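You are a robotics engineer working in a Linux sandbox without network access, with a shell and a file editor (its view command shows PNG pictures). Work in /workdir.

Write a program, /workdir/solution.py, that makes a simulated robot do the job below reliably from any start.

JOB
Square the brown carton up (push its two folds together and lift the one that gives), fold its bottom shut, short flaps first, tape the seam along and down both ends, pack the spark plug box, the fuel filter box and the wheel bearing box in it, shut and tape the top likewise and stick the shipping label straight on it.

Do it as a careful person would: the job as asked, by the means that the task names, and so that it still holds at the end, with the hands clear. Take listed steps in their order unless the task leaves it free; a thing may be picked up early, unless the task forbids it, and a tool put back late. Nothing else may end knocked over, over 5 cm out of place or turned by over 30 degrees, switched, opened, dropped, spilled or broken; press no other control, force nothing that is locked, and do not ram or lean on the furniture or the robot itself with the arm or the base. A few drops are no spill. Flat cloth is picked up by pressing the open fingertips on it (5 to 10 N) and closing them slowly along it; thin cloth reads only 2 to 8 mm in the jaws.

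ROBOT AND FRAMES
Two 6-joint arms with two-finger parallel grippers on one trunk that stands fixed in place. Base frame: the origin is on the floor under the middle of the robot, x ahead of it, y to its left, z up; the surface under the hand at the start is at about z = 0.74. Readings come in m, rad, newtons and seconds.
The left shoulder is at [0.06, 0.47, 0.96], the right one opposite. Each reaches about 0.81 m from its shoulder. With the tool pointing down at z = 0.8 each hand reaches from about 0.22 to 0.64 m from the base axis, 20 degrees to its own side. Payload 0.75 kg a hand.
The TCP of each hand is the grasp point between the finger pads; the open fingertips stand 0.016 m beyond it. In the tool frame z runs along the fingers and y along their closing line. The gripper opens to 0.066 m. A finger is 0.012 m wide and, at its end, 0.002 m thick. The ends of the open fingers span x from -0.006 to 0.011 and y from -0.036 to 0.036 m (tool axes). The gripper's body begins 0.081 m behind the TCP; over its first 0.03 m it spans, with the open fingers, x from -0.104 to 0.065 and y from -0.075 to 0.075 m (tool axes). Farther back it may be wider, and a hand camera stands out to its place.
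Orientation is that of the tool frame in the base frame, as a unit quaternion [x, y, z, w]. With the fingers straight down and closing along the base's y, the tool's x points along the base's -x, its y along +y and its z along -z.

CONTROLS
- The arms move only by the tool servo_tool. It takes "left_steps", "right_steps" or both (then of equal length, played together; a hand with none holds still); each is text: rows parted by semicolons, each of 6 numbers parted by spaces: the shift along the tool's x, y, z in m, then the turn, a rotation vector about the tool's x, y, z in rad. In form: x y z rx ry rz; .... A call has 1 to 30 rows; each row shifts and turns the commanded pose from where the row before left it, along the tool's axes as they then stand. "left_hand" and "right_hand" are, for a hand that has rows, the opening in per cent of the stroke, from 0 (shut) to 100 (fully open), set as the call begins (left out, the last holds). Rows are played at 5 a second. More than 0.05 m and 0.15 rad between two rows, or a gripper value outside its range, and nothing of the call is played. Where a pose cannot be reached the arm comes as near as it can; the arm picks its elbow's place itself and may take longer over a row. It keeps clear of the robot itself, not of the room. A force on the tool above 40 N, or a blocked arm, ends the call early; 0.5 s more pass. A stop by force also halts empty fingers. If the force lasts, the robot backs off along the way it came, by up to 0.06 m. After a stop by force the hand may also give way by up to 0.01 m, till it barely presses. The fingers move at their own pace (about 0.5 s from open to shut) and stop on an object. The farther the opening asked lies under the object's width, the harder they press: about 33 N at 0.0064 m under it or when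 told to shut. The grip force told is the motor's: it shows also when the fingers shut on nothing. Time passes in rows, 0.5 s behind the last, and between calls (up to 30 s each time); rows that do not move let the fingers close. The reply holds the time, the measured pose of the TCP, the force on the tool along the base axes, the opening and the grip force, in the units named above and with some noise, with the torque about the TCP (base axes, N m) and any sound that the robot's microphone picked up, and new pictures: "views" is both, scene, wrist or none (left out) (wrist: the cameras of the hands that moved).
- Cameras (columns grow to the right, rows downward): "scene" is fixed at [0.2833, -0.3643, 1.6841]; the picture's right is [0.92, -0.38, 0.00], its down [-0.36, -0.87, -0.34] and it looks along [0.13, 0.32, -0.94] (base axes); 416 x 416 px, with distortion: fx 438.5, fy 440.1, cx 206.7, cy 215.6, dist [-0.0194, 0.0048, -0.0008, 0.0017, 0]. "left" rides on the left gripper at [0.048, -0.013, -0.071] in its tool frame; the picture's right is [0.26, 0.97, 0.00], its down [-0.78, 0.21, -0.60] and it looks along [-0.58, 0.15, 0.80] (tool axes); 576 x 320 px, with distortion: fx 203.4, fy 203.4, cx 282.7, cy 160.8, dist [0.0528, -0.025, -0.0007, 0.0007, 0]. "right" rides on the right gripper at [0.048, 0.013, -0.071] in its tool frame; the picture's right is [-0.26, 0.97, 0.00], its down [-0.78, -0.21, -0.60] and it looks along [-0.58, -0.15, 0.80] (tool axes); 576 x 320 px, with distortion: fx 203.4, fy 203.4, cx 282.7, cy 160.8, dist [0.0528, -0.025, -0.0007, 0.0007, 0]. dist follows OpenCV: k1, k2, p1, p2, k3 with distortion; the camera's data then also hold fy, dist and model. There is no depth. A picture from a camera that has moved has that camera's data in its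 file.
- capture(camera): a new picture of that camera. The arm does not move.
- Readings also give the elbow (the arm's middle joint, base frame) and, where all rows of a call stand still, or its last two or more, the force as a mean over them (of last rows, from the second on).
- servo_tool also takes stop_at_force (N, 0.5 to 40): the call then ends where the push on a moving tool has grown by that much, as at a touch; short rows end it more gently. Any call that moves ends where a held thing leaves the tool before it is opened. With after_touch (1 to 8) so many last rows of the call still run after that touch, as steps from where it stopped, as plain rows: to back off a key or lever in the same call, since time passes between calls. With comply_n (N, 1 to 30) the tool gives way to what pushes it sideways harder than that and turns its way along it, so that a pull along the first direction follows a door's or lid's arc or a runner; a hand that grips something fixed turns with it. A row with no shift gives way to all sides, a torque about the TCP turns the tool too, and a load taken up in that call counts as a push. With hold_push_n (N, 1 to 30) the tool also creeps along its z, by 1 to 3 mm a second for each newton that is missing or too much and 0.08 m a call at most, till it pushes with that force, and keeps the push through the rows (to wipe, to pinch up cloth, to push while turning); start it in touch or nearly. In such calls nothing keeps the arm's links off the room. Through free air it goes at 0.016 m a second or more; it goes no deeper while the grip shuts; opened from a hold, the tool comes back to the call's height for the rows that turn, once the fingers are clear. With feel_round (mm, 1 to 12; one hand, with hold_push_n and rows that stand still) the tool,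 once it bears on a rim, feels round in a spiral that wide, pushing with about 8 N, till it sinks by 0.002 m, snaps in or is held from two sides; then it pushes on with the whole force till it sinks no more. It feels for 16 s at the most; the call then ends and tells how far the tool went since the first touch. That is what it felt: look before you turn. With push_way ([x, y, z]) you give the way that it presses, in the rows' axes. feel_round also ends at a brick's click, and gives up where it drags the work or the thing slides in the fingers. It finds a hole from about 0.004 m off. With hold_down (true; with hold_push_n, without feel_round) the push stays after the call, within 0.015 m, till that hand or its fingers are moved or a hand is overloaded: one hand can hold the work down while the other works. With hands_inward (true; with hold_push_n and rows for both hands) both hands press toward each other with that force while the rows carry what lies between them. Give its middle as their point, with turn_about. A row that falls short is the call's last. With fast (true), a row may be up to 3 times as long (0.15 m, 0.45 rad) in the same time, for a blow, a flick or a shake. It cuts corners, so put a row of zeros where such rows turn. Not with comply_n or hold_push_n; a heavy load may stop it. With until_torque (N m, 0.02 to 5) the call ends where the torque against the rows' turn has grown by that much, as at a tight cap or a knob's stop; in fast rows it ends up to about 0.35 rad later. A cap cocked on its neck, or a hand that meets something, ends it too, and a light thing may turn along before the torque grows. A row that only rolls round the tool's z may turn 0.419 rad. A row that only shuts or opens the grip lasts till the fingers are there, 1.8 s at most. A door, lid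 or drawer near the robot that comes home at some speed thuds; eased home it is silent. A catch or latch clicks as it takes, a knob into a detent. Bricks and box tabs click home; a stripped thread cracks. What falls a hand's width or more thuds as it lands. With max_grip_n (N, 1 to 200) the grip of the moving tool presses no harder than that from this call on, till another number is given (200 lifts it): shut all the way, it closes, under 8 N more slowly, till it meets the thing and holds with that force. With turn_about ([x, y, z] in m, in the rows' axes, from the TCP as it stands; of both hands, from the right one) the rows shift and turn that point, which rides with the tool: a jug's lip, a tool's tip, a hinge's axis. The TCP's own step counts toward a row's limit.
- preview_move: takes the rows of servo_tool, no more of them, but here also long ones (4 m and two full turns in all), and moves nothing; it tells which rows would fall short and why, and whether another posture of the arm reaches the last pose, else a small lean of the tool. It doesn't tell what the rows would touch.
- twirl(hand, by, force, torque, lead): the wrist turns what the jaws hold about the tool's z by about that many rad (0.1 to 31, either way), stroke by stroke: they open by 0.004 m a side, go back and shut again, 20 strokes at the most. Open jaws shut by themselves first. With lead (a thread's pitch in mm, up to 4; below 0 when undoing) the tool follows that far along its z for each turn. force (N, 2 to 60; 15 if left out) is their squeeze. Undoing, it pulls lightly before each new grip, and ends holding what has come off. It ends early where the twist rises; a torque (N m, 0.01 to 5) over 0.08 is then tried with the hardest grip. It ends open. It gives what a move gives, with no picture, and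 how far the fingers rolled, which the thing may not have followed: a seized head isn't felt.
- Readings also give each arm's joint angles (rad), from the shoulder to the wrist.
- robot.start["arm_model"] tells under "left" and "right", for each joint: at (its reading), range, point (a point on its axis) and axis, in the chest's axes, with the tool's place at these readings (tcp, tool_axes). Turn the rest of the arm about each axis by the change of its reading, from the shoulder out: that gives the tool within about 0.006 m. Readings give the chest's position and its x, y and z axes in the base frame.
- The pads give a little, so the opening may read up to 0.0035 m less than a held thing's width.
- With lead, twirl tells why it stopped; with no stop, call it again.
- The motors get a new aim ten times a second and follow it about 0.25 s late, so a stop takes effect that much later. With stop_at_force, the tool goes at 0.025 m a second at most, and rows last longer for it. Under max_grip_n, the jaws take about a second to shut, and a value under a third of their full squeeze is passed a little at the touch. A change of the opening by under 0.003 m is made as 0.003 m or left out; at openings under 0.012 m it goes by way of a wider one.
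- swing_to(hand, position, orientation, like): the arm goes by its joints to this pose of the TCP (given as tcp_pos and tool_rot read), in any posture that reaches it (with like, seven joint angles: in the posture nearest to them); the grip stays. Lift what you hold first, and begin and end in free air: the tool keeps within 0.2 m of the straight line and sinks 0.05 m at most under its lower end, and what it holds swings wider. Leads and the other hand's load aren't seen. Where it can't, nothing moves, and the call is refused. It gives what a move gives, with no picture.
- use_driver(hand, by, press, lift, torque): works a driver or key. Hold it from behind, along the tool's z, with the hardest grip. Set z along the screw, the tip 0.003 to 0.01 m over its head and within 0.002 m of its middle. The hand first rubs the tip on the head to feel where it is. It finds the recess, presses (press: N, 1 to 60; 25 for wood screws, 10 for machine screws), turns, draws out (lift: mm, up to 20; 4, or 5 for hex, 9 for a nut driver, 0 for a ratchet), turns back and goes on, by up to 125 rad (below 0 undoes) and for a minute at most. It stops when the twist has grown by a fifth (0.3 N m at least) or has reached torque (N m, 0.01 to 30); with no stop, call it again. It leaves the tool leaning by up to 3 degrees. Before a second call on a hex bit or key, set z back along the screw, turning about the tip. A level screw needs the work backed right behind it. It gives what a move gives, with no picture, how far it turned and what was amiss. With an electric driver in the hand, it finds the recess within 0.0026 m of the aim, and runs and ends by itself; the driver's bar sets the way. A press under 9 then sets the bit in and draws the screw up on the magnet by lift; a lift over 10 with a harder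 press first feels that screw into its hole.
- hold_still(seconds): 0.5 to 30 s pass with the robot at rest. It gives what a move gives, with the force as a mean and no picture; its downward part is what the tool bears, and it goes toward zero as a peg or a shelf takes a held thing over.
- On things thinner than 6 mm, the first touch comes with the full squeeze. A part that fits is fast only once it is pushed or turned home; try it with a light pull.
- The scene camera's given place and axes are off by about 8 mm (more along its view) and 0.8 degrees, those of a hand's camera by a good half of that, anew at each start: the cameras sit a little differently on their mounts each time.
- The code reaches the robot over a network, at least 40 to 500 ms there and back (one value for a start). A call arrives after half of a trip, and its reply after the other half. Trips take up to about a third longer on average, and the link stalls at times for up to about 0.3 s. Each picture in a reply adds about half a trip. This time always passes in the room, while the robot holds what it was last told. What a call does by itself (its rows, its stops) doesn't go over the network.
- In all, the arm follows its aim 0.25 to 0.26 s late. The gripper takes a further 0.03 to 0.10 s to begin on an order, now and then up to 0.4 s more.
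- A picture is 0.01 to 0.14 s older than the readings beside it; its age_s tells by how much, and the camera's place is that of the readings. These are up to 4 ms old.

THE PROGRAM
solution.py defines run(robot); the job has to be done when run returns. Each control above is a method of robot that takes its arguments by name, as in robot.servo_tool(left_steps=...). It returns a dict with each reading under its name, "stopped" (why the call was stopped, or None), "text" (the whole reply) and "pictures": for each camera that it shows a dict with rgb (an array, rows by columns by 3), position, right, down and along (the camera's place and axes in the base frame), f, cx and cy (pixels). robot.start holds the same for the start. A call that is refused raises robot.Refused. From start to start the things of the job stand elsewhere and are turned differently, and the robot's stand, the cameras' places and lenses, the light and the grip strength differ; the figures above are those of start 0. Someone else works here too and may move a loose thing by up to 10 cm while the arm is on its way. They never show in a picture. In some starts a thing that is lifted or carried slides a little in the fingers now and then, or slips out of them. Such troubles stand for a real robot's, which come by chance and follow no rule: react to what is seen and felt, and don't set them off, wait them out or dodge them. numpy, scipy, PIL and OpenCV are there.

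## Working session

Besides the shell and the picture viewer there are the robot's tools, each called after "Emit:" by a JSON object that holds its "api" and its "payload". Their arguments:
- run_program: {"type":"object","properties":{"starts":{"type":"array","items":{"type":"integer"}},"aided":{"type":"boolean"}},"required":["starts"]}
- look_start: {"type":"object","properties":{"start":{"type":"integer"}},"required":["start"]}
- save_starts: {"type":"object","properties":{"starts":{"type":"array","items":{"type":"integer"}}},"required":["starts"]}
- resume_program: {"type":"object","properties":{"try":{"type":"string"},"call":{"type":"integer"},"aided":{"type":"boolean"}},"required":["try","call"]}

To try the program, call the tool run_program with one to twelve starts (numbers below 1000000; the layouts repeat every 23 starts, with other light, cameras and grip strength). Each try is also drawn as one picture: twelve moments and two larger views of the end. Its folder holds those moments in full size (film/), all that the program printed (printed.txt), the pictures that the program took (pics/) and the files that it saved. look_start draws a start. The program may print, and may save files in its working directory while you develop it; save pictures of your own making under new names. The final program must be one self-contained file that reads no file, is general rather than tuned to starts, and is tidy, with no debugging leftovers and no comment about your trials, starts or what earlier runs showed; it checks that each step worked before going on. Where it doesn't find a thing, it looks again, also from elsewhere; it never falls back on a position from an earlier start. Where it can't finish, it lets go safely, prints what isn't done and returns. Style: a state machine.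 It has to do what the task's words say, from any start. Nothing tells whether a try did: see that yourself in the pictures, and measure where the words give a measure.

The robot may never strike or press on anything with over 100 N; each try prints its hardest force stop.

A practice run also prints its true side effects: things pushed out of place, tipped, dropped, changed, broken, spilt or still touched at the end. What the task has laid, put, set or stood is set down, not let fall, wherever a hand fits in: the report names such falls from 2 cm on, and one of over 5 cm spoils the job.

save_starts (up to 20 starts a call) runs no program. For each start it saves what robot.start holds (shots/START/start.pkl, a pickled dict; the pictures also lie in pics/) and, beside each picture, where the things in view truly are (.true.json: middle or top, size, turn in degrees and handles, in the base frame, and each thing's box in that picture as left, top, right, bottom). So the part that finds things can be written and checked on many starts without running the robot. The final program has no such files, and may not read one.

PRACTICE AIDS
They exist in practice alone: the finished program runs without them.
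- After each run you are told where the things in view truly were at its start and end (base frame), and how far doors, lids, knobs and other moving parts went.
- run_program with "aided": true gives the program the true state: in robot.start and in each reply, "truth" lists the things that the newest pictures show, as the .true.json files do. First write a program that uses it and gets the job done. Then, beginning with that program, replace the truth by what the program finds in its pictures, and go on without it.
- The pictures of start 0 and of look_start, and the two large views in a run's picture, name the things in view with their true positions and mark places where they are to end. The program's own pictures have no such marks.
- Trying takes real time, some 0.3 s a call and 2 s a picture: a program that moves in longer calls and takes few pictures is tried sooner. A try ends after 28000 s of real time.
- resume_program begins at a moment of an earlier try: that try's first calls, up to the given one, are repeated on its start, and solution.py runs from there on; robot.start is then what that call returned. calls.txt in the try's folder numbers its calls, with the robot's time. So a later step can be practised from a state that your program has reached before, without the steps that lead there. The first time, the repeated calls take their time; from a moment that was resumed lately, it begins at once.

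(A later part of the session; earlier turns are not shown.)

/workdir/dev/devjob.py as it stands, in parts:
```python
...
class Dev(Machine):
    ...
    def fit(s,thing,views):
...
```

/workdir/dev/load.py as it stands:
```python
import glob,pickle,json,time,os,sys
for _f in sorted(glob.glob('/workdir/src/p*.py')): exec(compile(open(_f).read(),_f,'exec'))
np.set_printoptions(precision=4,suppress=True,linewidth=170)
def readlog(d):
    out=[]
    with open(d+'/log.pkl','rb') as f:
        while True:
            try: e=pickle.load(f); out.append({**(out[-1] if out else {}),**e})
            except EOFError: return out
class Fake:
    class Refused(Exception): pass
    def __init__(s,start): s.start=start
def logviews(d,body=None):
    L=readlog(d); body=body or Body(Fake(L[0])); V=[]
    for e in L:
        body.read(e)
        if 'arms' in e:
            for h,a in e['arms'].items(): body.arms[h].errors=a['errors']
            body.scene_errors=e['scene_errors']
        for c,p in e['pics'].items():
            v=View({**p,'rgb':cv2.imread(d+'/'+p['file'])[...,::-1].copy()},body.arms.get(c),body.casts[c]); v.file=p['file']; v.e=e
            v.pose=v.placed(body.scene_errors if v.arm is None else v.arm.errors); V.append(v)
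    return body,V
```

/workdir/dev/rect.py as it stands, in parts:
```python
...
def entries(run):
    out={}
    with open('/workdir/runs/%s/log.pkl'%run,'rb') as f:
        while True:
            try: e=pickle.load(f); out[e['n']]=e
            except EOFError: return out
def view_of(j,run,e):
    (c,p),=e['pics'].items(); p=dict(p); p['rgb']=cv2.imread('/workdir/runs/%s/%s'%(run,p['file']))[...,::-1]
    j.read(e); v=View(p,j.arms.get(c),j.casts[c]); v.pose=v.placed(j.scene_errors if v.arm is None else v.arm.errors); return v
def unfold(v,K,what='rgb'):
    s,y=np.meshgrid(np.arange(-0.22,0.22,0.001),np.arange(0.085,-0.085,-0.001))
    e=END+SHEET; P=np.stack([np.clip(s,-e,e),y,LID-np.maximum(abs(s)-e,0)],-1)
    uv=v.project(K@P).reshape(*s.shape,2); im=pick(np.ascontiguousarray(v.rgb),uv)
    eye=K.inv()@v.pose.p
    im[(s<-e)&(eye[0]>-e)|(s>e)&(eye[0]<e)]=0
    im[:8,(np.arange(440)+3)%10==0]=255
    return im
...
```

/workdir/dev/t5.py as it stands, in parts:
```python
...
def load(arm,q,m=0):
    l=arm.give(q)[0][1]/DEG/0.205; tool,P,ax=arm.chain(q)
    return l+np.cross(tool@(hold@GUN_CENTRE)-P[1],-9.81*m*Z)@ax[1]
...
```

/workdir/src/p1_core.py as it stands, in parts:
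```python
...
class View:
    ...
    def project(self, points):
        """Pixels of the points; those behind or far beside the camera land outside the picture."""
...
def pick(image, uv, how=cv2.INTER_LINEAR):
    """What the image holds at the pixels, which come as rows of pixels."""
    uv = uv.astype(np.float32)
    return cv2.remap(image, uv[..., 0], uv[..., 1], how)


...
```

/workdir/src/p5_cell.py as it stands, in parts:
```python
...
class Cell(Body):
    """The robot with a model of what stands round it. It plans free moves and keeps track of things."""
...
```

```bash
cd /workdir; cat src/p8_job.py
```

```text
# ---------------------------------------------------------------- taping

GUN_VIA = gun_over(flat(0.52, 0.34, 20 * DEG), 0, 0.92, -35)   # where the gun hangs between its board and the carton
WALL, TOP = END + SHEET + ROLLER, LID + ROLLER                 # the roller's middle on an end and on top
SEAM = np.r_[-END - vec(0.034, 0.024, 0.013), np.linspace(-0.1, 0.1, 11), END + vec(0.013, 0.024, 0.034)]     # end to end
GUN_PLAY = (0.008, 0.001, 0.0005, 0.01, 0.1, 0.02)             # how far the gun may shift and turn between the fingers
LEGS = {"bottom": (0.01, -49), "top": (0.014, -44)}           # the roller's lowest place on the ends, and its lean there
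EYES_ENDS = ((0.26, 0.1, 0.17), (0.23, 0.17, 0.2))


class Taper(Folder):
    """The states that use the tape gun. The right hand holds the long flaps down meanwhile."""

    gun = gun_place = gun_hold = handle_width = None
    gun_dropped = False
    pried = 0.0                                   # how far a push on the roller has turned the handle between the fingers

    def fetch_gun(self):
        """Takes the gun by its handle and rolls it up on the rim of its roll, where the fingers can bear it."""
        gun, left = self.gun, self.left
        self.find(gun, [left], swing=math.pi)
        self.approach(gun, lambda: {left: grasping(gun.pose).back(0.07)}, -1, left_hand=70)
        self.move({left: grasping(gun.pose)}, speed=0.05)
        self.settle(left)
        self.grip(left, 0)
        self.pause(0.5)
        if not 0.016 < left.width < 0.028:
            raise Trouble("the handle of the tape gun is not in the fingers")
        place = gun.pose
        self.gun_place = self.gun_place if self.gun_dropped else place
        self.take(left, gun, left.pose.inv() @ place)
        self.gauge(left, (0.004, 0.002, 0.004, 0.03, 0.002, 0.01))
        gun.hold = (about(0.01 * Z, ry(-4.5 * DEG)) @ GUN_GRIP.inv()).shifted(gun.hold @ GUN_GRIP.p)
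        self.move({left: [rolled(place, angle, -0.003 * cos(angle)) @ GUN_GRIP for angle in range(15, 86, 10)]},
                  speed=0.06, spin=0.4, push={left: 1.5 * Z})
        left.load, left.probe = (GUN_MASS, gun.hold @ GUN_CENTRE), gun.hold.p
        self.move({left: rolled(place, 85, 0.1) @ gun.hold.inv()}, speed=0.06, push={left: 0 * Z})
        return "tape"

    def roll(self, *stations, speed=0.035, pry=0):
        """Leads the roller through stations: place along the seam, height, lean, and push forward and upward.

        If the push pries the fingers one way (1) or the other (-1), their opening tells by how much.
        """
        left, hold = self.left, self.gun_hold @ about(GUN_GRIP.p, rz(self.pried))
        self.follow([left], lambda _, *station: taping(hold, self.carton.pose, *station), stations, speed=speed, spin=0.35)
        self.expect([left], 0.016, "the roller has left its way")
        if pry:
            self.pried = pry * np.interp(left.width - self.handle_width, (0, 0.002, 0.004), (0, 9, 12)) * DEG

    def hold_down(self, pose):
        """Shifts the right hand's hold on the carton's top, while the roller keeps the carton down."""
        right = self.right
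        self.press({right: 0 * Z}, 3)
        self.move({right: [right.target.back(0.03).shifted(0.01 * Z), pose.back(0.03).shifted(0.005 * Z)]})
        self.move({right: pose}, speed=0.04)
        self.press({right: -20 * Z})

    def take_aim(self):
        """Brings the gun to the carton and looks where its roller is: the scene camera shows best how it points."""
        gun, left, K = self.gun, self.left, self.carton.pose
        way = (GUN_VIA, gun_over(flat(0.36, 0.2, 25 * DEG), 0, K.p[2] + 0.14, -35), gun_over(K, -0.14, 0.12, -42))
        self.move({left: [pose @ gun.hold.inv() for pose in way]})
        self.gauge(left, GUN_PLAY, 20.0)
        refine(gun, [self.look("scene")], [], (0.002, 0.002, 0.004, 0, 0.06), left.pose)
        self.gun_hold, self.handle_width, self.pried = left.pose.inv() @ gun.pose, left.width, 0.0
        left.probe = gun.hold.p

    def tape(self):
        """Lays one strip up the near end, along the seam and down the far end, and cuts it.

        On the ends the handle leans far over, so that the push on the roller hardly pries the fingers open.
        """
        K, (low, lean) = self.carton.pose, LEGS[self.end]
        self.take_aim()
        self.roll((-WALL - 0.009, 0.035, lean), speed=0.06)
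        self.settle(self.left)
        self.heard = []
        self.roll((-WALL, low, lean), speed=0.02)
        for tries, push in enumerate((4.5, 5.5, 6.5, 8)):
            start = low + 0.006 * tries
            self.roll(*[(-WALL, start, lean - 3 * tries, push)] * 3, pry=1)
            if "rip" in self.heard:
                break
        else:
            raise Trouble("the tape did not stick to the near end")
        for z in np.linspace(start, 0.045, 4)[1:]:
            self.roll((-WALL, z, np.interp(z, (low, 0.045), (lean, lean - 9)), push, 1), speed=0.02, pry=1)
        self.roll((-WALL, 0.052, lean - 8, 2, 1), speed=0.02, pry=1)
        self.heard = []
        self.roll((-WALL, 0.062, -48, 2, 1), (-0.123, 0.073, -34, 0.5, 1), speed=0.025, pry=1)
        self.roll((-0.106, 0.072, -12, 1.5, 0), speed=0.025)
        self.pried = 0.0
        self.roll((-0.104, TOP, -8, 1.5, -1), (-0.102, TOP, -8, 1.5, -5), (-0.099, TOP, -8, 1.5, -10), speed=0.01)
        self.roll((-0.085, TOP, -8, 1, -10))
        if "snap" in self.heard:
            print("The tape tore at the edge; beginning a new strip.")
            self.roll((-0.085, TOP, -8), (-0.1, 0.13, -20))
            return "tape"
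        self.hold_down(holding_side(K))
        self.roll((0, TOP, -8, 1, -10), (0.06, TOP, 0, 1, -9), (0.1, TOP, 20, 1, -7))
        self.hold_down(straddling(K @ Pose(-0.06 * X)))
        self.roll((0.104, TOP, 20, 1, -6), (0.125, 0.064, 25, 1, 0), (0.1335, 0.052, 35, 0, -1), (0.1335, 0.044, 60, 0, -1),
                  (0.13, 0.04, 89, 0, -0.5), (WALL, 0.04, 89), (WALL, 0.04, 89, -4), speed=0.02, pry=-1)
        for z in (0.038, 0.026, low):
            self.roll(*[(WALL, z, 89, -6, -1)] * 2, speed=0.02, pry=-1)
        self.heard = []
        for lean in range(48, 17, -6):
            self.roll((WALL, 0.018, lean, -2.5, 0))
            if self.heard[-1:] == ["snap"]:
                break
        self.roll((WALL + 0.025, 0.02, lean + 5))
        self.roll((0.17, 0.09, 35), speed=0.1)
        return "return_gun"

    def return_gun(self):
        """Lays the gun down where it lay, and takes the right hand off the carton."""
        gun, left, right = self.gun, self.left, self.right
        self.move({left: GUN_VIA @ gun.hold.inv()})
        self.gauge(left, GUN_PLAY, 20.0)
        tool = gun.hold.inv()
        self.move({left: [rolled(self.gun_place, 85, lift) @ tool for lift in (0.1, 0.015)]})
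        self.settle(left)
        self.move({left: rolled(self.gun_place, 85) @ tool}, speed=0.03)
        left.load = (0.4 * GUN_MASS, left.load[1])
        poses = [rolled(self.gun_place, angle) @ tool for angle in (75, 60, 45, 30, 22, 18, 15, 12, 10)]
        self.move({left: [pose for pose in poses if left.room(pose) > 0.01]}, speed=0.06, spin=0.4)
        self.leave(left, self.gun_place)
        self.grip(left, 0.046)
        self.move({left: left.target.back(0.1)}, speed=0.08)
        self.press({right: 0 * Z})
        self.move({right: right.target.back(0.04).shifted(0.03 * Z)})
        return "check_seam"

    def tape_in(self, view):
        """At each point of SEAM, whether the view shows tape (1), bare card (-1) or neither (0)."""
        K, x = self.carton.pose, np.clip(SEAM, -END - SHEET, END + SHEET)
        across = np.r_[np.linspace(-0.012, 0.012, 10), np.linspace(0.044, 0.062, 5), np.linspace(-0.062, -0.044, 5)]
        points = np.stack([K @ np.column_stack([x, 0 * x + y, LID - abs(SEAM - x)]) for y in across], 1)
        normals = np.where((SEAM == x)[:, None], Z, np.outer(np.sign(x), K.R[:, 0]))
        sights = view.pose.p - points[:, 0]
        uv = view.project(points).reshape(len(SEAM), -1, 2)
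        _, red, yellow = np.moveaxis(pick(view.tints, uv).reshape(len(SEAM), 4, 5, 3).mean(2), 2, 0)
        clear = view.shows(uv).all(1) & (yellow > 0.12).all(1)
        clear &= (sights * normals).sum(1) > 0.3 * np.linalg.norm(sights, axis=1)
        return clear * np.sign(red[:, :2].min(1) - red[:, 2:].mean(1) - 0.035)

    def check_seam(self):
        """Looks from both ends whether the tape lies along the seam and down the walls."""
        carton, votes = self.carton, np.zeros(len(SEAM))
        carton.taped = True
        for x, y, z in EYES_ENDS:
            views = self.look_at(carton.pose.p, {arm: carton.pose.R @ (arm.side * x, arm.side * y, z) for arm in self.both})
            if not self.fit(carton, views):
                views = self.find(carton, self.both)
            votes += sum(map(self.tape_in, views[1:]))
            if (votes > 0).all():
                break
        if (votes < 0).any() or (votes > 0).mean() < 0.8:
            raise Trouble("the tape does not cover the seam and both ends")
        self.undone.remove(f"shut and tape its {self.end}")
        return "lay_down" if self.end == "bottom" else "fetch_label"


# ---------------------------------------------------------------- packing and labelling

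FLOOR = -0.0448
# Size and colours of each box; its place in the carton; the lean of the fingers, and how far along the box they grip.
SPARES = {"spark plug box": ((0.088, 0.026, 0.026), (RED, WHITE, UNCLEAR), (0.024, 0.014), 10, -0.01),
          "fuel filter box": ((0.07, 0.036, 0.034), (GREEN, WHITE, UNCLEAR, MAT), (0.02, -0.026), 10, -0.004),
          "wheel bearing box": ((0.048, 0.048, 0.024), (BLUE, WHITE, UNCLEAR), (-0.046, 0), 0, 0.008)}
LABEL_Y = -0.035
PEELING = ((-0.052, 0.008), (-0.08, 0.025), (-0.13, 0.06), (-0.16, 0.1))       # along and above the feeder
LAYING = ((-0.024, 0.054), (-0.033, 0.04), (-0.039, 0.025), (-0.042, 0.01))    # along and above the carton's top


class Job(Taper):
    """The states that find everything, pack the boxes and stick the label on."""

    label = feeder = nip = None

    def take_stock(self):
        """Calibrates the arms and cameras, and finds everything on the table."""
        (blank, gun_board, spares), views, _ = survey(self)
        self.carton, self.gun, self.label = make_flat_carton(flat(*blank.place, TABLE)), make_gun(), make_label()
        self.boxes = [make_box(name, *spare[:2]) for name, spare in SPARES.items()]
        leaflet = make_leaflet()
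        boards = [block("board", flat(*slab.place, TABLE), (*slab.size, 0.006)) for slab in (gun_board, spares)]
        self.spares_board = boards[1]
        self.things += [*boards, self.carton, block("tub", flat(0.7, -0.62, 0, TABLE), (0.5, 0.4, 0.11))]
        wanted = [(leaflet, (0.68, 0), 0.12, 0.1), (self.gun, gun_board.place, 0.2, math.pi)]
        wanted += [(thing, spares.place, 0.2, math.pi / 2) for thing in (self.label, *self.boxes)]
        for thing, near, reach, swing in wanted:
            thing.pose.p[:2] = near[:2]
            showing = [view for view in views if view.shows(view.project(thing.pose.p + 0.03 * Z))[0]]
            if not self.spot(thing, showing, reach, swing):
                self.find(thing, [self.left if near[1] > 0 else self.right], reach, swing)
            self.things.append(thing)
        label = self.label
        if (label.pose.p[:2] - spares.place[:2]) @ label.pose.R[:2, 0] < 0:
            label.pose = label.pose @ Pose(R=rz(math.pi))
        self.feeder = block("feeder", label.pose @ Pose((0.026, 0, -0.0755)), (0.118, 0.12, 0.075))
        self.things.append(self.feeder)
        return "make_room"

    def best_pinch(self, box):
        """The tool's pose in the frame of a box that leaves the hand most room to pick it up."""
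        (length, width, height), _, _, lean, along = SPARES[box.name]
        right, solids = self.right, self.obstacles(box, self.table)

        def worth(pinch):
            poses = [(box.pose @ pinch).shifted(up * Z) for up in (0, 0.03, 0.07)]
            room = min(right.room(pose, 1) for pose in poses)
            if room < 0.1:
                return -1.0
            postures = [right.ik(pose, 1) for pose in poses]
            gap = min(self.clearance(right, postures, solids, width + 0.02).min(), 0.012)
            return gap + 0.004 * min(room, 0.4) - 0.001 * abs(postures[0][5])

        headings = range(0, 360, 90 if length == width else 180)
        return max((pinching(Pose(), height, heading, lean, along) for heading in headings), key=worth)

    def holds(self, box):
        return abs(self.right.width - SPARES[box.name][0][1]) < 0.006

    def fetch_box(self):
        box, right = self.boxes[0], self.right
        (_, width, height), _, _, lean, along = SPARES[box.name]
        self.find(box, [right], swing=math.pi / 2)
        self.approach(box, lambda: {right: (box.pose @ self.best_pinch(box)).shifted(0.045 * Z)}, 1,
                      right_hand=min(100, 100 * (width + 0.02) / STROKE))
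        self.move({right: box.pose @ self.best_pinch(box)}, speed=0.05)
        self.settle(right)
        self.grip(right, 0, 12)
        self.pause(0.7)
        if not self.holds(box):
            raise Trouble(f"the {box.name} is not in the fingers")
        self.take(right, box, pinching(Pose(), height, 0, lean, along).inv())
        self.move({right: right.target.shifted(0.04 * Z)}, speed=0.05)
        return "pack"

    def pack(self):
        """Sets the box in the fingers down on the carton's floor."""
        box, right, carton = self.boxes[0], self.right, self.carton
        (_, _, height), _, (x, y), lean, along = SPARES[box.name]
        pinch = pinching(Pose(), height, 0, lean, along)

        def over():
            return carton.pose @ Pose((x / 2 - 0.02, y / 2 - 0.01, 0.11 + height / 2)) @ pinch

        self.approach(carton, lambda: {right: over()}, 1, watch=[self.left])
        self.gauge(right, (0.006, 0.001, 0.004, 0.02, 0.15, 0.02))
        spot = carton.pose @ Pose((x, y, FLOOR + height / 2 + 0.002))
        lowest = (spot @ pinch @ box.hold @ box.cloud)[:, 2].min()
        down = (spot @ pinch).shifted((spot.p[2] - height / 2 - lowest) * Z)
        self.move({right: [down.shifted(up * Z) for up in (0.09, 0.02)]}, speed=0.07)
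        self.settle(right)
        self.move({right: down}, speed=0.03)
        if not self.holds(box):
            raise Lost(f"the {box.name} has left the fingers")
        self.leave(right, spot)
        self.grip(right, right.width + 0.009, 12)
        self.move({right: [down.shifted(0.09 * Z), over()]}, speed=0.08)
        self.undone.remove(f"pack the {self.boxes.pop(0).name}")
        if not self.fit(carton, self.views(*self.both)):
            self.find(carton, self.both)
        return "place"

    def best_nip(self):
        """The turn of the fingers that leaves the hand room both at the feeder and over the carton."""
        right, solids = self.right, self.obstacles(self.label, self.feeder, self.carton)

        def worth(yaw):
            poses = [nipping(self.label.pose, yaw, *station) for station in PEELING]
            poses += [nipping(self.carton.pose, yaw, x, LID + z, LABEL_Y) for x, z in LAYING]
            room = min(right.room(pose, -1) for pose in poses)
            if room < 0.05:
                return -1.0
            gap = self.clearance(right, [right.ik(pose, -1) for pose in poses], solids, 0.03).min()
            return min(gap, 0.02) + 0.05 * min(room, 0.2) - 0.00005 * abs(yaw)

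        return max(range(-70, 71, 10), key=worth)

    def fetch_label(self):
        """Nips the end of the label that stands out from the feeder, and peels it off."""
        label, right = self.label, self.right
        self.find(label, [right])
        yaw = self.nip = self.best_nip()
        self.approach(label, lambda: {right: nipping(label.pose, yaw, -0.085, 0.004)}, -1, right_hand=40, max_grip_n=200)
        self.move({right: [nipping(label.pose, yaw, x, 0) for x in (-0.07, -0.043 - 0.004 * abs(sin(yaw)))]}, speed=0.04)
        self.settle(right, within=0.001)
        self.grip(right, 0)
        self.pause(0.7)
        self.move({right: [nipping(label.pose, yaw, *station) for station in PEELING]}, speed=0.03)
        if self.fit(label, self.views()):
            raise Trouble("the label is still on its feeder")
        self.things.remove(label)
        return "stick_label"

    def dab(self, point):
        """Presses the left fingertips on a point of the label, coming from above."""
        left, pose = self.left, resting(point, rz(self.carton.pose.yaw) @ slant(-90, 28))
        self.move({left: pose.shifted(0.014 * Z)}, speed=0.06)
        self.move({left: pose}, speed=0.025)
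        self.press({left: -8 * Z})

    def lift_off(self, arm, height):
        self.press({arm: 0 * Z}, 2)
        self.move({arm: arm.target.shifted(height * Z)}, speed=0.06)

    def over_label(self):
        left = self.left
        self.travel({left: left.posture(resting(self.label.pose @ vec(0.02, 0, 0.05), rz(self.carton.pose.yaw) @ slant(-90, 28)), 1)},
                    left_hand=55)
        self.anchor(left)

    def stick_label(self):
        """Lowers the label onto the top, free end first, and lets go of it once the left hand holds it down."""
        carton, label, (left, right) = self.carton, self.label, self.both

        def laying(x, z, y=0.0):
            return nipping(carton.pose, self.nip, x, LID + z, LABEL_Y + y)

        self.move({right: [laying(-0.09, 0.12, -0.05), laying(-0.024, 0.08)]})
        self.settle(right)
        self.find(carton, [left])
        self.move({right: [laying(*station) for station in LAYING]}, speed=0.025)
        label.pose = carton.pose @ Pose((0, LABEL_Y, LID + 0.0005))
        self.over_label()
        self.dab(label.pose @ (0.02 * X))
        self.grip(right, 0.008)
        self.move({right: laying(-0.062, 0.008)}, speed=0.02)
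        self.move({right: laying(-0.1, 0.04)}, speed=0.04)
        self.lift_off(left, 0.04)
        return "press_label"

    def press_label(self):
        """Dabs the label down all over, and looks how it sits."""
        carton, label = self.carton, self.label
        self.find(label, self.both, 0.06, 0.4)
        self.over_label()
        for x, y in ((-0.03, 0), (-0.03, 0.024), (-0.03, -0.024), (0.03, -0.024), (0.03, 0.024)):
            self.dab(label.pose @ vec(x, y, 0))
            self.lift_off(self.left, 0.014)
        self.fit(carton, self.find(label, self.both, 0.06, 0.4))
        seat = carton.pose.inv() @ label.pose
        if abs(wrap(seat.yaw, math.pi)) < 6 * DEG and abs(seat.p[0]) < END - 0.05 and abs(seat.p[1]) < SIDE - 0.03:
            self.undone.remove("stick the label straight on it")
        return "finish"
```

```bash
cd /workdir; cat src/p9_machine.py; cat dev/t17.py; cat dev/devjob.py
```

```text
# ---------------------------------------------------------------- the machine

class Machine(Job):
    """Runs the states, and decides where to go on when one of them fails."""

    VISITS = {"place": 9, "find_carton": 6}       # how often a state may be entered for the same piece of work ...
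    USUAL_VISITS = 4                              # ... and any other
    # Where to go on with empty hands after a failure. All other states begin again by finding the carton.
    FALLBACKS = {"take_stock": "take_stock", "fetch_box": "fetch_box", "pack": "fetch_box", "return_gun": "check_seam",
                 "fetch_label": "fetch_label", "stick_label": "press_label", "press_label": "press_label", "finish": None}

    def __init__(self, robot):
        super().__init__(robot)
        self.state = "take_stock"
        self.visits = Counter()
        self.undone = ["shut and tape its bottom", *(f"pack the {name}" for name in SPARES),
                       "shut and tape its top", "stick the label straight on it"]

    def work(self):
        while self.state:
            self.step()
        squaring = ["square the carton up"] * (not isinstance(self.carton, Carton))
        print("Not done: " + "; ".join(squaring + self.undone) + "." if self.undone else "The job is done.")

    def step(self):
        piece = self.state, self.end, len(self.boxes)
        self.attempt = self.visits[piece]
        self.visits[piece] += 1
        if self.attempt >= self.VISITS.get(self.state, self.USUAL_VISITS):
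            print(f"Giving up after {self.attempt} tries at {self.state}.")
            self.state = "finish"
        try:
            self.state = getattr(self, self.state)()
        except Trouble as trouble:
            print(f"In {self.state}: {trouble}.")
            self.state = self.recover(trouble)

    def recover(self, trouble):
        """Frees the hands and returns the state to go on with."""
        state, (left, right) = self.state, self.both
        for arm in self.both:
            if arm.held and isinstance(trouble, Lost):
                self.gun_dropped |= arm.held is self.gun
                self.leave(arm, flat(*(arm.pose @ arm.held.hold).p[:2], arm.held.pose.yaw, arm.held.pose.p[2]))
        holds_down = state in ("fetch_gun", "tape", "return_gun") and right.push.any() and right.miss < 0.009
        for arm in [left] if holds_down and (left.held or state == "fetch_gun") else self.both:
            with suppress(Trouble):
                self.back_off(arm)
        if state == "finish":
            return None
        if left.held or right.held:
            return "return_gun" if left.held else "pack"
        if state == "fetch_gun" and holds_down:
            return state
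        if state != "find_carton":
            self.failed = state
        return self.FALLBACKS.get(state, "find_carton")

    def back_off(self, arm):
        """Takes the force off a hand, opens it if it is empty, and draws it back from whatever it touches."""
        arm.drift = np.zeros(6)
        self.play({arm: [arm.q] * 3}, {arm: 0 * Z})
        if arm.held:
            self.move({arm: arm.target.shifted(0.09 * Z)}, speed=0.05)
            return
        self.grip(arm, min(STROKE, arm.width + 0.012))
        self.move({arm: [arm.target.back(0.025), arm.target.back(0.04).shifted(0.07 * Z)]}, speed=0.05)

    def finish(self):
        """Sets down whatever a hand still holds, and takes both hands away."""
        for arm in self.both:
            with suppress(Trouble):
                if arm.held:
                    drop = (arm.pose @ arm.held.hold @ arm.held.cloud)[:, 2].min() - TABLE
                    self.move({arm: arm.target.shifted(-drop * Z)}, speed=0.025, stop_at_force=20)
            with suppress(Trouble):
                if arm.held or arm.push.any():
                    arm.held, arm.load = None, Arm.load
                    self.back_off(arm)
        self.travel({arm: REST for arm in self.both})


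def run(robot):
    Machine(robot).work()
from rect import *
for f in sorted(glob.glob('/workdir/runs/%s_*/ck_*_check_seam.pkl'%sys.argv[1])):
    run=f.split('/')[-2]; j,n=pickle.load(open(f,'rb')); E=entries(run)
    nxt=sorted(g for g in glob.glob('/workdir/runs/%s/ck_*.pkl'%run) if int(g.split('ck_')[1][:3])>n)
    m=int(nxt[0].split('ck_')[1][:3]) if nxt else max(E); j.carton.taped=True; o=[]; group=[]
    for c in range(n+1,min(m,n+9)+1):
        if E[c]['pics']:
            group.append(view_of(j,run,E[c]))
        if group and (c==m or c==n+9 or not E[c+1]['pics'] or len(group)==3):
            Cell.fit(j,j.carton,group); o+=[''.join('-.#'[int(x)+1] for x in Taper.tape_in(j,v)) for v in group if v.arm]; group=[]
    print(run[-7:],j.end[0],*o)
"""Dev(Machine): logs, checkpoints per state (ck_<n>_<state>.pkl), resumes by clock+joints."""
from harness import *
import load
def mm(v): return np.round(np.asarray(v)*1000).astype(int).tolist()
def dg(v): return np.round(np.asarray(v)/DEG).astype(int).tolist()
def true_carton(T):
    g=lambda n:T.get(('brown carton '+n).strip())
    W={n:vec(*g(n)['centre']) for n in ('','back wall','left wall','right wall') if g(n)}
    fl=' '.join('%s%s%.0f'%(w[2][0].upper(),w[3][0],t['now']) for n,t in sorted(T.items()) for w in [n.split()] if n.endswith('flap') and abs(t['now'])>3)
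    if len(W)<3: return 'walls %d %s'%(len(W),fl)
    for a,b,c,d in (('','back wall','left wall','right wall'),('left wall','right wall','','back wall')):
        for a,b in ((a,b),(b,a)):
            if a not in W: W[a]=W[c]+W[d]-W[b]
    c=np.mean(list(W.values()),0); x=W['left wall']-W['right wall']; y=W['']-W['back wall']
    s=math.asin(np.clip(unit(x)@unit(y),-1,1))/DEG
    if abs(unit(x)[2])>0.03 or abs(unit(y)[2])>0.03: fl+=' rise%.0f/%.0f'%(math.asin(unit(x)[2])/DEG,math.asin(unit(y)[2])/DEG)
    if abs(unit(x)[2])<0.5: h=wrap(math.atan2(x[1],x[0]),math.pi)/DEG
    else: h=wrap(math.atan2(y[1],y[0])-math.pi/2,math.pi)/DEG
    return 'TRUE %s h%.1f s%.1f %s'%(mm(c),h,s,fl)
class Dev(Machine):
    STOP=None; RECOVER=False; QUIET=False
    def fit(s,thing,views):
        before=thing.pose; got=[]; real=load.refine
        def spy(*a,**k): r=real(*a,**k); got.append(r); got.append((thing.pose,thing.shape)); return r
        load.refine=spy
        try: ok=super().fit(thing,views)
        finally: load.refine=real
        if s.state!='take_stock' or not ok:
            (sh,n),(P,S)=got[:2]; d,a=before.gap(P); T=s.robot.fresh; t=''
            if thing.name=='carton': t='%s %s'%(dg(S[:5]),true_carton(T))
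            else:
                nm={'flat carton':'brown carton','tape gun':'red tape gun','label':'shipping label'}.get(thing.name,thing.name)
                tt=[v for k,v in T.items() if k.endswith(nm)]
                if tt: t='TRUE %s y%.0f'%(mm(tt[0]['centre']),tt[0]['yaw'])
            say(' %d fit %s %s v%d %.2f/%d d%.0f,%.1f %s h%.1f %s'%(s.robot.n,thing.name[:6],'ok' if ok else 'NO',len(views),sh,n,d*1000,a/DEG,mm(P.p),math.atan2(-P.R[0,1],P.R[1,1])/DEG,t))
        return ok
    def expect(s,arms,within,trouble):
        if max(a.miss for a in arms)>0.55*within:
            say(' %d exp %s: %s'%(s.robot.n,trouble[:22],' '.join('%s%s F%s'%(a.name[0],mm(a.pose.p-a.target.p),np.round(a.force).astype(int).tolist()) for a in arms)))
        super().expect(arms,within,trouble)
    def gauge(s,arm,*spread):
        before=arm.held.hold; super().gauge(arm,*spread); G=arm.pose@before; t=s.robot.fresh.get('red tape gun')
        if arm.held is s.gun: tr=gun_off(G,true_gun(t,G)) if t else ''
        else:
            t=[v for k,v in s.robot.fresh.items() if k.endswith(arm.held.name)]
            tr='%s yaw%.0f tilt%.0f'%(mm(G.inv()@vec(*t[0]['centre'])),wrap(t[0]['yaw']*DEG-G.yaw,math.pi/2)/DEG,t[0]['tilt']) if t else ''
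        say(' %d gauge'%s.robot.n,gun_off(G,arm.held.pose),dg(arm.held.shape),'TRUE',tr)
    def take_aim(s):
        super().take_aim(); t=s.robot.fresh.get('red tape gun'); G=s.left.pose@s.gun.hold
        say(' %d aim'%s.robot.n,gun_off(G,s.gun.pose),'TRUE',gun_off(G,true_gun(t,G)) if t else '')
    def roll(s,*st,**k):
        super().roll(*st,**k); t=s.robot.fresh.get('red tape gun'); K=s.carton.pose; G=s.left.pose@s.gun.hold
        if t: G=true_gun(t,G)
        k=K.inv()@G; say(' %d roll'%s.robot.n,[round(float(x),3) for x in st[-1]],'T' if t else 'm',mm(k.p),'lean %.0f ax %s'%(math.atan2(-k.R[0,0],-k.R[2,0])/DEG,dg(k.R[[0,2],2])),'r',mm(s.right.pose.p-s.right.target.p),'dw%.1f'%((s.left.width-s.handle_width)*1000))
    def tape_in(s,v):
        r=super().tape_in(v); keep=load.SEAM; d=np.arange(0.004,0.1,0.003); load.SEAM=np.r_[-END-SHEET-d,END+SHEET+d]
        try: f=super().tape_in(v).reshape(2,-1)
        finally: load.SEAM=keep
        if v.arm: say('  tape',v.arm.name[0],''.join('-.#'[int(x)+1] for x in r),'legs',[''.join('-.#'[int(x)+1] for x in row) for row in f if row.any()])
        return r
    TRACE={}
    def errs(s): return ' '.join('%s%s F%s'%(a.name[0],mm(a.pose.p-a.target.p),np.round(a.force).astype(int).tolist()) for a in s.both)
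    def follow(s,arms,grip,stations,**o):
        k,cams=s.TRACE.get(grip.__name__,(0,()))
        if not k: return super().follow(arms,grip,stations,**o)
        for i in range(0,len(stations),k):
            super().follow(arms,grip,stations[i:i+k],**o); e=s.errs()
            for c in cams: s.look(c)
            say(' %d tr'%s.robot.n,[round(float(x),3) for x in stations[i:i+k][-1] if np.isscalar(x)][:3],e,true_carton(s.robot.fresh))
    def checkpoint(s,name=None):
        if 'clock' not in s.robot.last: s.pause(0.5)
        px=s.robot; s.robot=None; e=px.last
        key=(round(e['clock'],2),tuple(np.round(s.left.q,3)),tuple(np.round(s.right.q,3)))
        fn='ck_%03d_%s.pkl'%(px.n,name or s.state); cls=s.__class__; s.__class__=Dev; pickle.dump((s,px.n),open(fn,'wb')); s.robot=px; s.__class__=cls
        with open('ck_index.txt','a') as f: f.write(json.dumps([key[0],key[1]+key[2],fn,px.n])+'\n')
    def step(s):
        if s.STOP and s.STOP(s): say('STOP before',s.state,s.end,'call',s.robot.n,'t%.0f'%s.robot.clock); s.state=None; return
        if s.robot.n: s.checkpoint()
        say('== %s %s call %d t%.0f'%(s.state,s.end,s.robot.n,s.robot.clock))
        super().step()
    def recover(s,trouble):
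        say('TROUBLE',s.state,s.end,'call',s.robot.n,trouble,[l.strip().split('/')[-1] for l in traceback.format_exc().splitlines() if '/src/p' in l][1:4])
        for c in ('scene','left','right'): s.look(c)
        say(true_carton(s.robot.fresh)); s.troubles=getattr(s,'troubles',0)+1
        if s.troubles>s.RECOVER: return None
        return super().recover(trouble)
def start(robot,cls=Dev):
    e=robot.start
    if e['clock']<0.5:
        px=Proxy(robot); j=cls(px); px.body=j; return j
    best=None
    for d,line in [(f.split('/')[-2],l) for f in sorted(glob.glob('/workdir/runs/*/ck_index.txt')) for l in open(f)]:
        t,q,fn,n=json.loads(line)
        qq=np.r_[np.delete(e['left_joint angles'],2),np.delete(e['right_joint angles'],2)] if 'left_joint angles' in e else np.array(q)
        miss=abs(t-e['clock'])+100*abs(qq-q).max()
        if best is None or miss<=best[0]: best=(miss,d,fn)
    j,n=pickle.load(open('/workdir/runs/%s/%s'%best[1:],'rb')); j.__class__=cls; j.troubles=0
    if 'blank' in j.__dict__ and j.carton is None: j.carton=j.blank
    if not hasattr(j,'undone'): j.visits=Counter(); j.undone=Machine(robot).undone
    px=Proxy(robot,n); j.robot=px; px.body=j; j.read(e); say('RESUMED',best); return j
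def go(robot,stop=None,recover=False,cls=Dev):
    try:
        j=start(robot,cls); cls.STOP=staticmethod(stop) if stop else None; cls.RECOVER=recover
        j.work(); say('END t%.0f wall %.0f calls %d'%(j.robot.clock,time.time()-j.robot.t0,j.robot.n),'undone',len(j.undone))
    except Exception: say(traceback.format_exc()[-1200:])
def true_gun(t,G):
    from scipy.optimize import least_squares
    def f(x):
        P=G@nudge(x)
        return np.r_[(P@vec(-0.141,0.05,0)-t['centre'])/0.0005,(P@vec(-0.234,0.033,0)-t['handles'][0])/0.0005,(math.acos(min(1,P.R[2,2]))/DEG-t['tilt'])/0.4,wrap(P.yaw-t['yaw']*DEG)/DEG/0.4*np.hypot(*P.R[:2,0]),x[3:]/0.1]
    return G@nudge(least_squares(f,np.zeros(6)).x)
def gun_off(G,P):
    D=G.inv()@P; return '%s %s'%(mm(D.p),np.round(rotvec(D.R)/DEG,1).tolist())
```

```bash
cd /workdir/dev; python3 t17.py '10[2-6]' 2>&1 | tail -30; cat rect.py
```

```text
start12 b ...############## .....########-... ...#############. ...--#########...
start12 b ...############## .....########-... ...#############. ...--#########...
start12 t ....############# ##############...
start14 b ....############# --.##########.... ...###########--- #--###########...
start14 b ...############## #############....
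start16 b ...############## ###-#####----....
start16 t ...############## #############....
start17 b ...############## ....#########.... ...###########-## ##############...
start17 t ...############## ##############...
start19 b .....############ #########-----...
_start2 b ...############## ....########-.... ...############## ##############...
_start2 t ....############# ##############...
start20 b ...############.. #############....
start20 t ...############## #############....
_start7 b ...############## -###---------.... ...############## ###--.--------...
_start7 t ...############## ############.....
start12 b ...############## .....########-... ...#############. ...#-#########...
start12 t ...############## ##############...
start12 t ....############# ##############...
"""rect.py RUN_startN ckfile call... : rectified near wall | top | far wall per picture -> v/a.png"""
import sys; sys.path.insert(0,'/workdir/dev')
from devjob import *
def entries(run):
    out={}
    with open('/workdir/runs/%s/log.pkl'%run,'rb') as f:
        while True:
            try: e=pickle.load(f); out[e['n']]=e
            except EOFError: return out
def view_of(j,run,e):
    (c,p),=e['pics'].items(); p=dict(p); p['rgb']=cv2.imread('/workdir/runs/%s/%s'%(run,p['file']))[...,::-1]
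    j.read(e); v=View(p,j.arms.get(c),j.casts[c]); v.pose=v.placed(j.scene_errors if v.arm is None else v.arm.errors); return v
def unfold(v,K,what='rgb'):
    s,y=np.meshgrid(np.arange(-0.22,0.22,0.001),np.arange(0.085,-0.085,-0.001))
    e=END+SHEET; P=np.stack([np.clip(s,-e,e),y,LID-np.maximum(abs(s)-e,0)],-1)
    uv=v.project(K@P).reshape(*s.shape,2); im=pick(np.ascontiguousarray(v.rgb),uv)
    eye=K.inv()@v.pose.p
    im[(s<-e)&(eye[0]>-e)|(s>e)&(eye[0]<e)]=0
    im[:8,(np.arange(440)+3)%10==0]=255
    return im
if __name__=='__main__':
    run=sys.argv[1]; j,n=pickle.load(open(glob.glob('/workdir/runs/%s/ck_%s*'%(run,sys.argv[2]))[0],'rb')); E=entries(run)
    ims=[unfold(view_of(j,run,E[int(c)]),j.carton.pose) for c in sys.argv[3:]]
    cv2.imwrite('/workdir/v/a.png',cv2.resize(np.vstack(ims)[...,::-1],None,fx=1.6,fy=1.6))
```

```bash
cd /workdir/dev; cat > t18.py <<'E'
from rect import *
ims=[]
for pat in sys.argv[1:]:
  f=sorted(glob.glob('/workdir/runs/%s/ck_*_check_seam.pkl'%pat))[0]
  run=f.split('/')[-2]; j,n=pickle.load(open(f,'rb')); E=entries(run)
  nxt=sorted(g for g in glob.glob('/workdir/runs/%s/ck_*.pkl'%run) if int(g.split('ck_')[1][:3])>n)
  m=int(nxt[0].split('ck_')[1][:3]) if nxt else max(E); j.carton.taped=True; group=[]; row=[]
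  for c in range(n+1,min(m,n+9)+1):
        if E[c]['pics']: group.append(view_of(j,run,E[c]))
        if group and len(group)==3:
            Cell.fit(j,j.carton,group); row=[unfold(v,j.carton.pose) for v in group]; break
  ims.append(np.hstack(row))
cv2.imwrite('/workdir/v/a.png',np.vstack(ims)[...,::-1])
E
python3 t18.py 102_start16 102_start19 102_start7 102_start2 102_start17 102_start12
```

```text
(no output)
```

View /workdir/v/a.png

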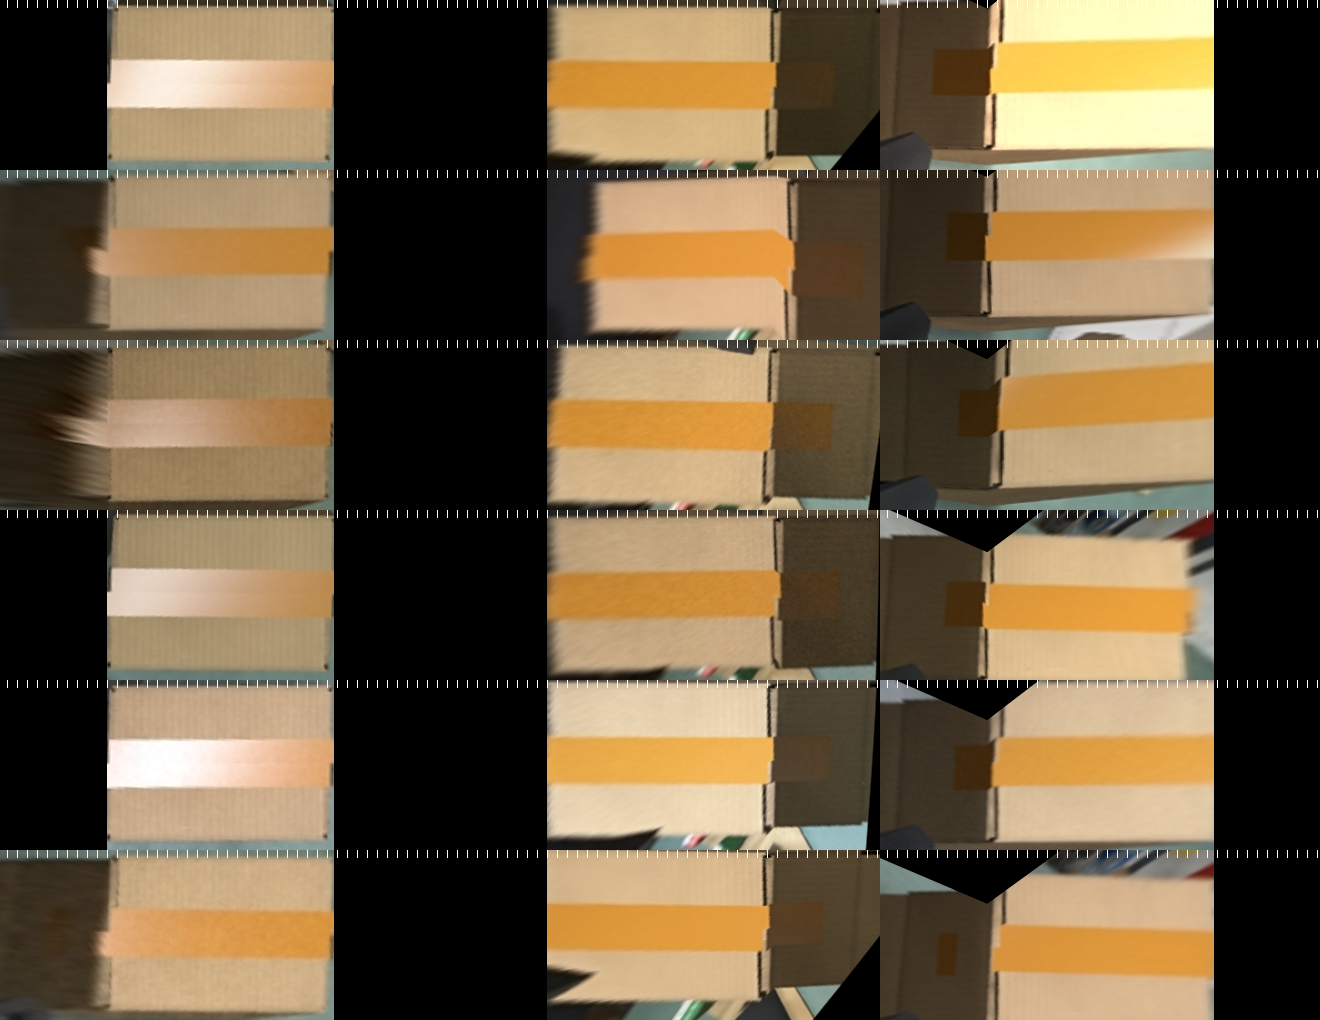

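```bash
cd /workdir/dev; grep -n "def tints" -A14 ../src/p1_core.py ../src/p3_sight.py | head -30; cat > t19.py <<'E'
from rect import *
def vals(j,view):
        K, x = j.carton.pose, np.clip(SEAM, -END - SHEET, END + SHEET)
        across = np.r_[np.linspace(-0.012, 0.012, 10), np.linspace(0.044, 0.062, 5), np.linspace(-0.062, -0.044, 5)]
        points = np.stack([K @ np.column_stack([x, 0 * x + y, LID - abs(SEAM - x)]) for y in across], 1)
        uv = view.project(points).reshape(len(SEAM), -1, 2)
        l, red, yellow = np.moveaxis(pick(view.tints, uv).reshape(len(SEAM), 4, 5, 3).mean(2), 2, 0)
        s=slice(0,3) if view.arm.name=='right' else slice(-3,None)
        return 'y%s d%s'%(np.round(yellow[s].min(1)*100).astype(int).tolist(),np.round(100*(red[s, :2].min(1) - red[s, 2:].mean(1))).astype(int).tolist())
for f in sorted(glob.glob('/workdir/runs/%s_*/ck_*_check_seam.pkl'%sys.argv[1])):
    run=f.split('/')[-2]; j,n=pickle.load(open(f,'rb')); E=entries(run)
    nxt=sorted(g for g in glob.glob('/workdir/runs/%s/ck_*.pkl'%run) if int(g.split('ck_')[1][:3])>n)
    m=int(nxt[0].split('ck_')[1][:3]) if nxt else max(E); j.carton.taped=True; o=[]; group=[]
    for c in range(n+1,min(m,n+9)+1):
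        if E[c]['pics']:
            group.append(view_of(j,run,E[c]))
        if group and (c==m or c==n+9 or not E[c+1]['pics'] or len(group)==3):
            Cell.fit(j,j.carton,group); o+=[vals(j,v) for v in group if v.arm]; group=[]
    print(run[-7:],j.end[0],*o)
E
python3 t19.py '10[2-6]' | tr -d ' ' 
```

```text
../src/p1_core.py:320:    def tints(self):
../src/p1_core.py-321-        """Logarithms of the brightness and of the ratios of red to green and of green to blue."""
../src/p1_core.py-322-        r, g, b = np.moveaxis(np.log(self.smooth), 2, 0)
../src/p1_core.py-323-        return np.stack([g, r - g, g - b], -1) - np.float32(self.cast)
../src/p1_core.py-324-
../src/p1_core.py-325-    @cached_property
../src/p1_core.py-326-    def colours(self):
../src/p1_core.py-327-        light, rg, gb = np.moveaxis(self.tints, 2, 0)
../src/p1_core.py-328-        tests = {RED: (rg > 0.45) & (rg > gb + 0.25), ORANGE: (rg > 0.15) & (gb > 0.75),
../src/p1_core.py-329-                 GREEN: (rg < -0.33) & (gb > 0.15), BLUE: (rg < -0.15) & (gb < -0.25),
../src/p1_core.py-330-                 TAN: (rg > 0.03) & (gb > 0.15), MAT: (rg < -0.075) & (abs(gb - 0.09) < 0.17) & (light > 3.8),
../src/p1_core.py-331-                 WHITE: (abs(rg) < 0.09) & (abs(gb) < 0.14) & (light > 4.85)}
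../src/p1_core.py-332-        return (np.select(list(tests.values()), list(tests)) * (light > 3.4)).astype(np.uint8)
../src/p1_core.py-333-
../src/p1_core.py-334-    @cached_property
start12by[31,30,19]d[9,10,18]y[3,0,0]d[13,10,10]y[26,18,7]d[6,11,18]y[5,6,6]d[9,7,8]
start12by[33,32,21]d[10,10,18]y[3,3,0]d[13,13,12]y[27,18,8]d[7,12,19]y[5,5,6]d[10,6,7]
start12ty[37,37,36]d[14,15,15]y[36,36,34]d[19,18,19]
start14by[36,37,38]d[9,10,10]y[34,34,32]d[1,1,0]y[33,33,34]d[2,3,3]y[29,29,30]d[9,2,2]
start14by[37,39,38]d[9,9,8]y[35,33,32]d[23,25,23]
start16by[37,39,40]d[7,7,9]y[33,33,32]d[17,17,18]
start16ty[39,40,41]d[10,11,12]y[33,32,32]d[21,20,20]
start17by[36,36,33]d[8,8,12]y[28,21,14]d[13,26,30]y[31,26,18]d[2,6,11]y[20,22,27]d[5,22,21]
start17ty[37,37,38]d[11,10,11]y[33,33,32]d[19,20,21]
start19by[23,25,38]d[19,20,12]y[34,33,32]d[9,10,10]
_start2by[35,36,38]d[10,11,12]y[23,18,8]d[26,27,30]y[28,38,37]d[12,5,4]y[15,22,34]d[18,17,13]
_start2ty[28,37,38]d[16,13,13]y[35,35,34]d[19,21,22]
start20by[20,11,7]d[12,19,14]y[33,33,32]d[24,23,24]
start20ty[32,32,31]d[14,14,15]y[32,33,31]d[20,21,21]
_start7by[33,34,33]d[15,16,16]y[36,36,35]d[1,21,21]y[34,32,29]d[11,12,14]y[35,34,34]d[5,9,10]
_start7ty[34,35,35]d[15,16,16]y[34,34,25]d[18,19,15]
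start12by[29,28,18]d[11,12,18]y[2,0,0]d[10,15,16]y[23,18,7]d[8,11,18]y[5,5,6]d[10,10,9]
start12ty[38,38,37]d[13,12,13]y[35,35,34]d[19,18,18]
start12ty[37,38,38]d[13,13,13]y[35,35,34]d[19,18,18]
```

```bash
cd /workdir/dev; cat > t18.py <<'E'
from rect import *
ims=[]
for pat in sys.argv[1:]:
  f=sorted(glob.glob('/workdir/runs/%s/ck_*_check_seam.pkl'%pat))[0]
  run=f.split('/')[-2]; j,n=pickle.load(open(f,'rb')); E=entries(run)
  nxt=sorted(g for g in glob.glob('/workdir/runs/%s/ck_*.pkl'%run) if int(g.split('ck_')[1][:3])>n)
  m=int(nxt[0].split('ck_')[1][:3]) if nxt else max(E); j.carton.taped=True; group=[]; row=[]; raw=[]
  for c in range(n+1,min(m,n+9)+1):
        if E[c]['pics']: group.append(view_of(j,run,E[c]))
        if group and len(group)==3:
            Cell.fit(j,j.carton,group); row+=[np.clip(unfold(group[2],j.carton.pose)[:,:170]*2.5,0,255)]; raw+=[cv2.resize(np.clip(group[2].rgb*2.0,0,255),(306,170))]; group=[]
  while len(row)<2: row+=[0*row[0]]; raw+=[0*raw[0]]
  ims.append(np.hstack(row[:2]+raw[:2])); print(run,n)
cv2.imwrite('/workdir/v/a.png',cv2.resize(np.vstack(ims)[...,::-1],None,fx=1.4,fy=1.4))
E
python3 t18.py 102_start12 103_start12 104_start12 102_start2
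```

```text
102_start12 262Traceback (most recent call last):
  File "/workdir/dev/t18.py", line 4, in <module>
    f=sorted(glob.glob('/workdir/runs/%s/ck_*_check_seam.pkl'%pat))[0]
      ~~~~~~~~~~~~~~~~~~~~~~~~~~~~~~~~~~~~~~~~~~~~~~~~~~~~~~~~~~~~~^^^
IndexError: list index out of range
```

View /workdir/v/a.png

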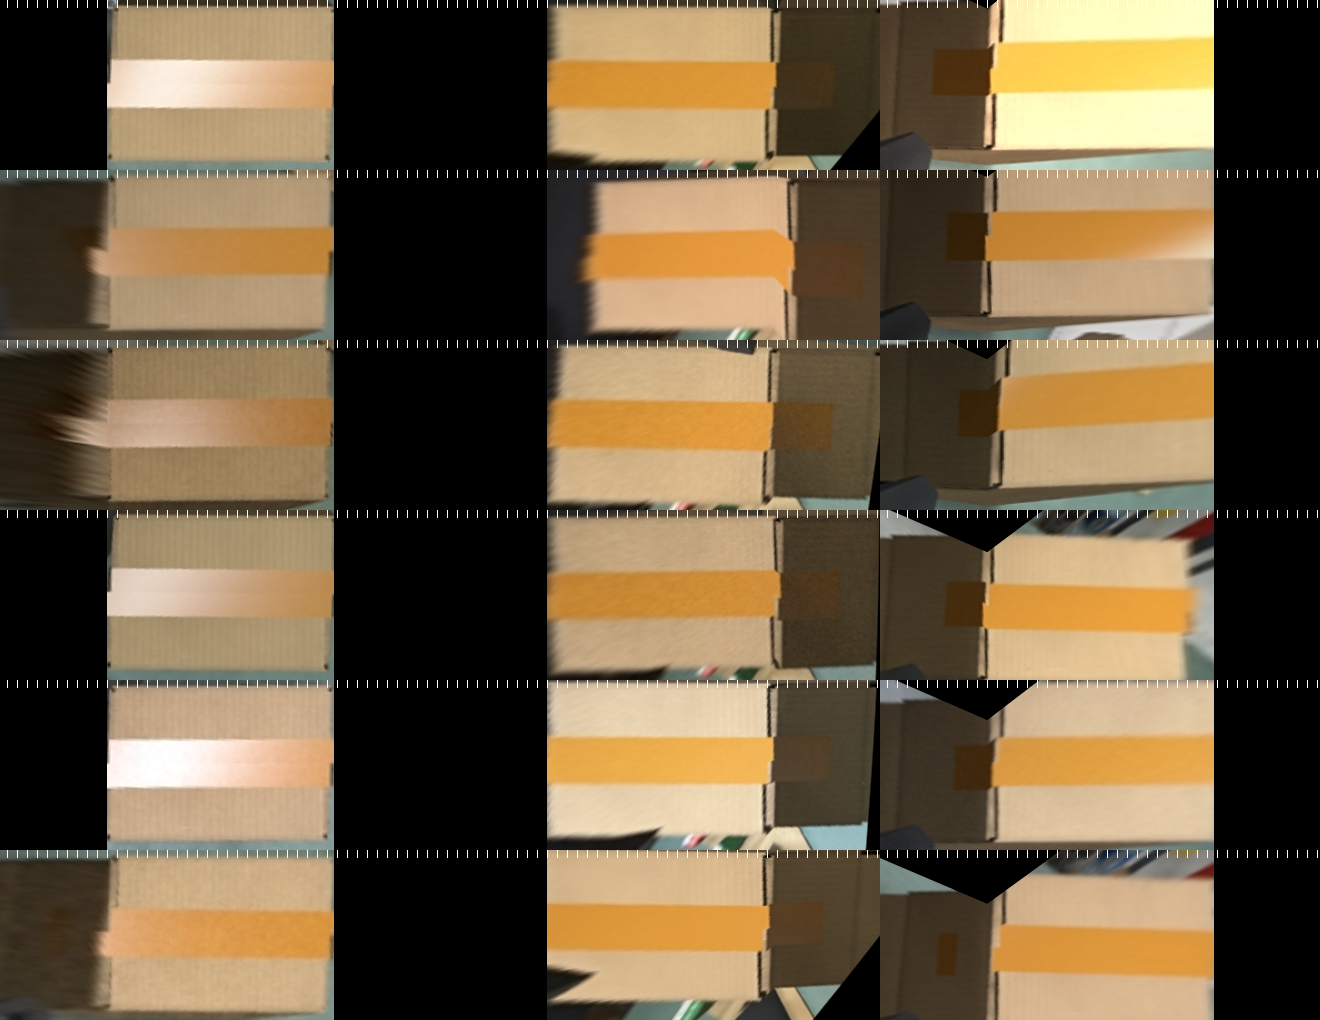

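```bash
cd /workdir/dev; ls ../runs/10[2-6]_start12/ck_*check_seam*; python3 t18.py 102_start12 104_start12 102_start2
```

```text
../runs/102_start12/ck_262_check_seam.pkl
../runs/102_start12/ck_367_check_seam.pkl
../runs/102_start12/ck_683_check_seam.pkl
../runs/104_start12/ck_262_check_seam.pkl
../runs/105_start12/ck_681_check_seam.pkl
../runs/106_start12/ck_690_check_seam.pkl
102_start12 262
104_start12 262
102_start2 248[ WARN:0@2.201] global loadsave.cpp:1063 imwrite_ Unsupported depth image for selected encoder is fallbacked to CV_8U.
```

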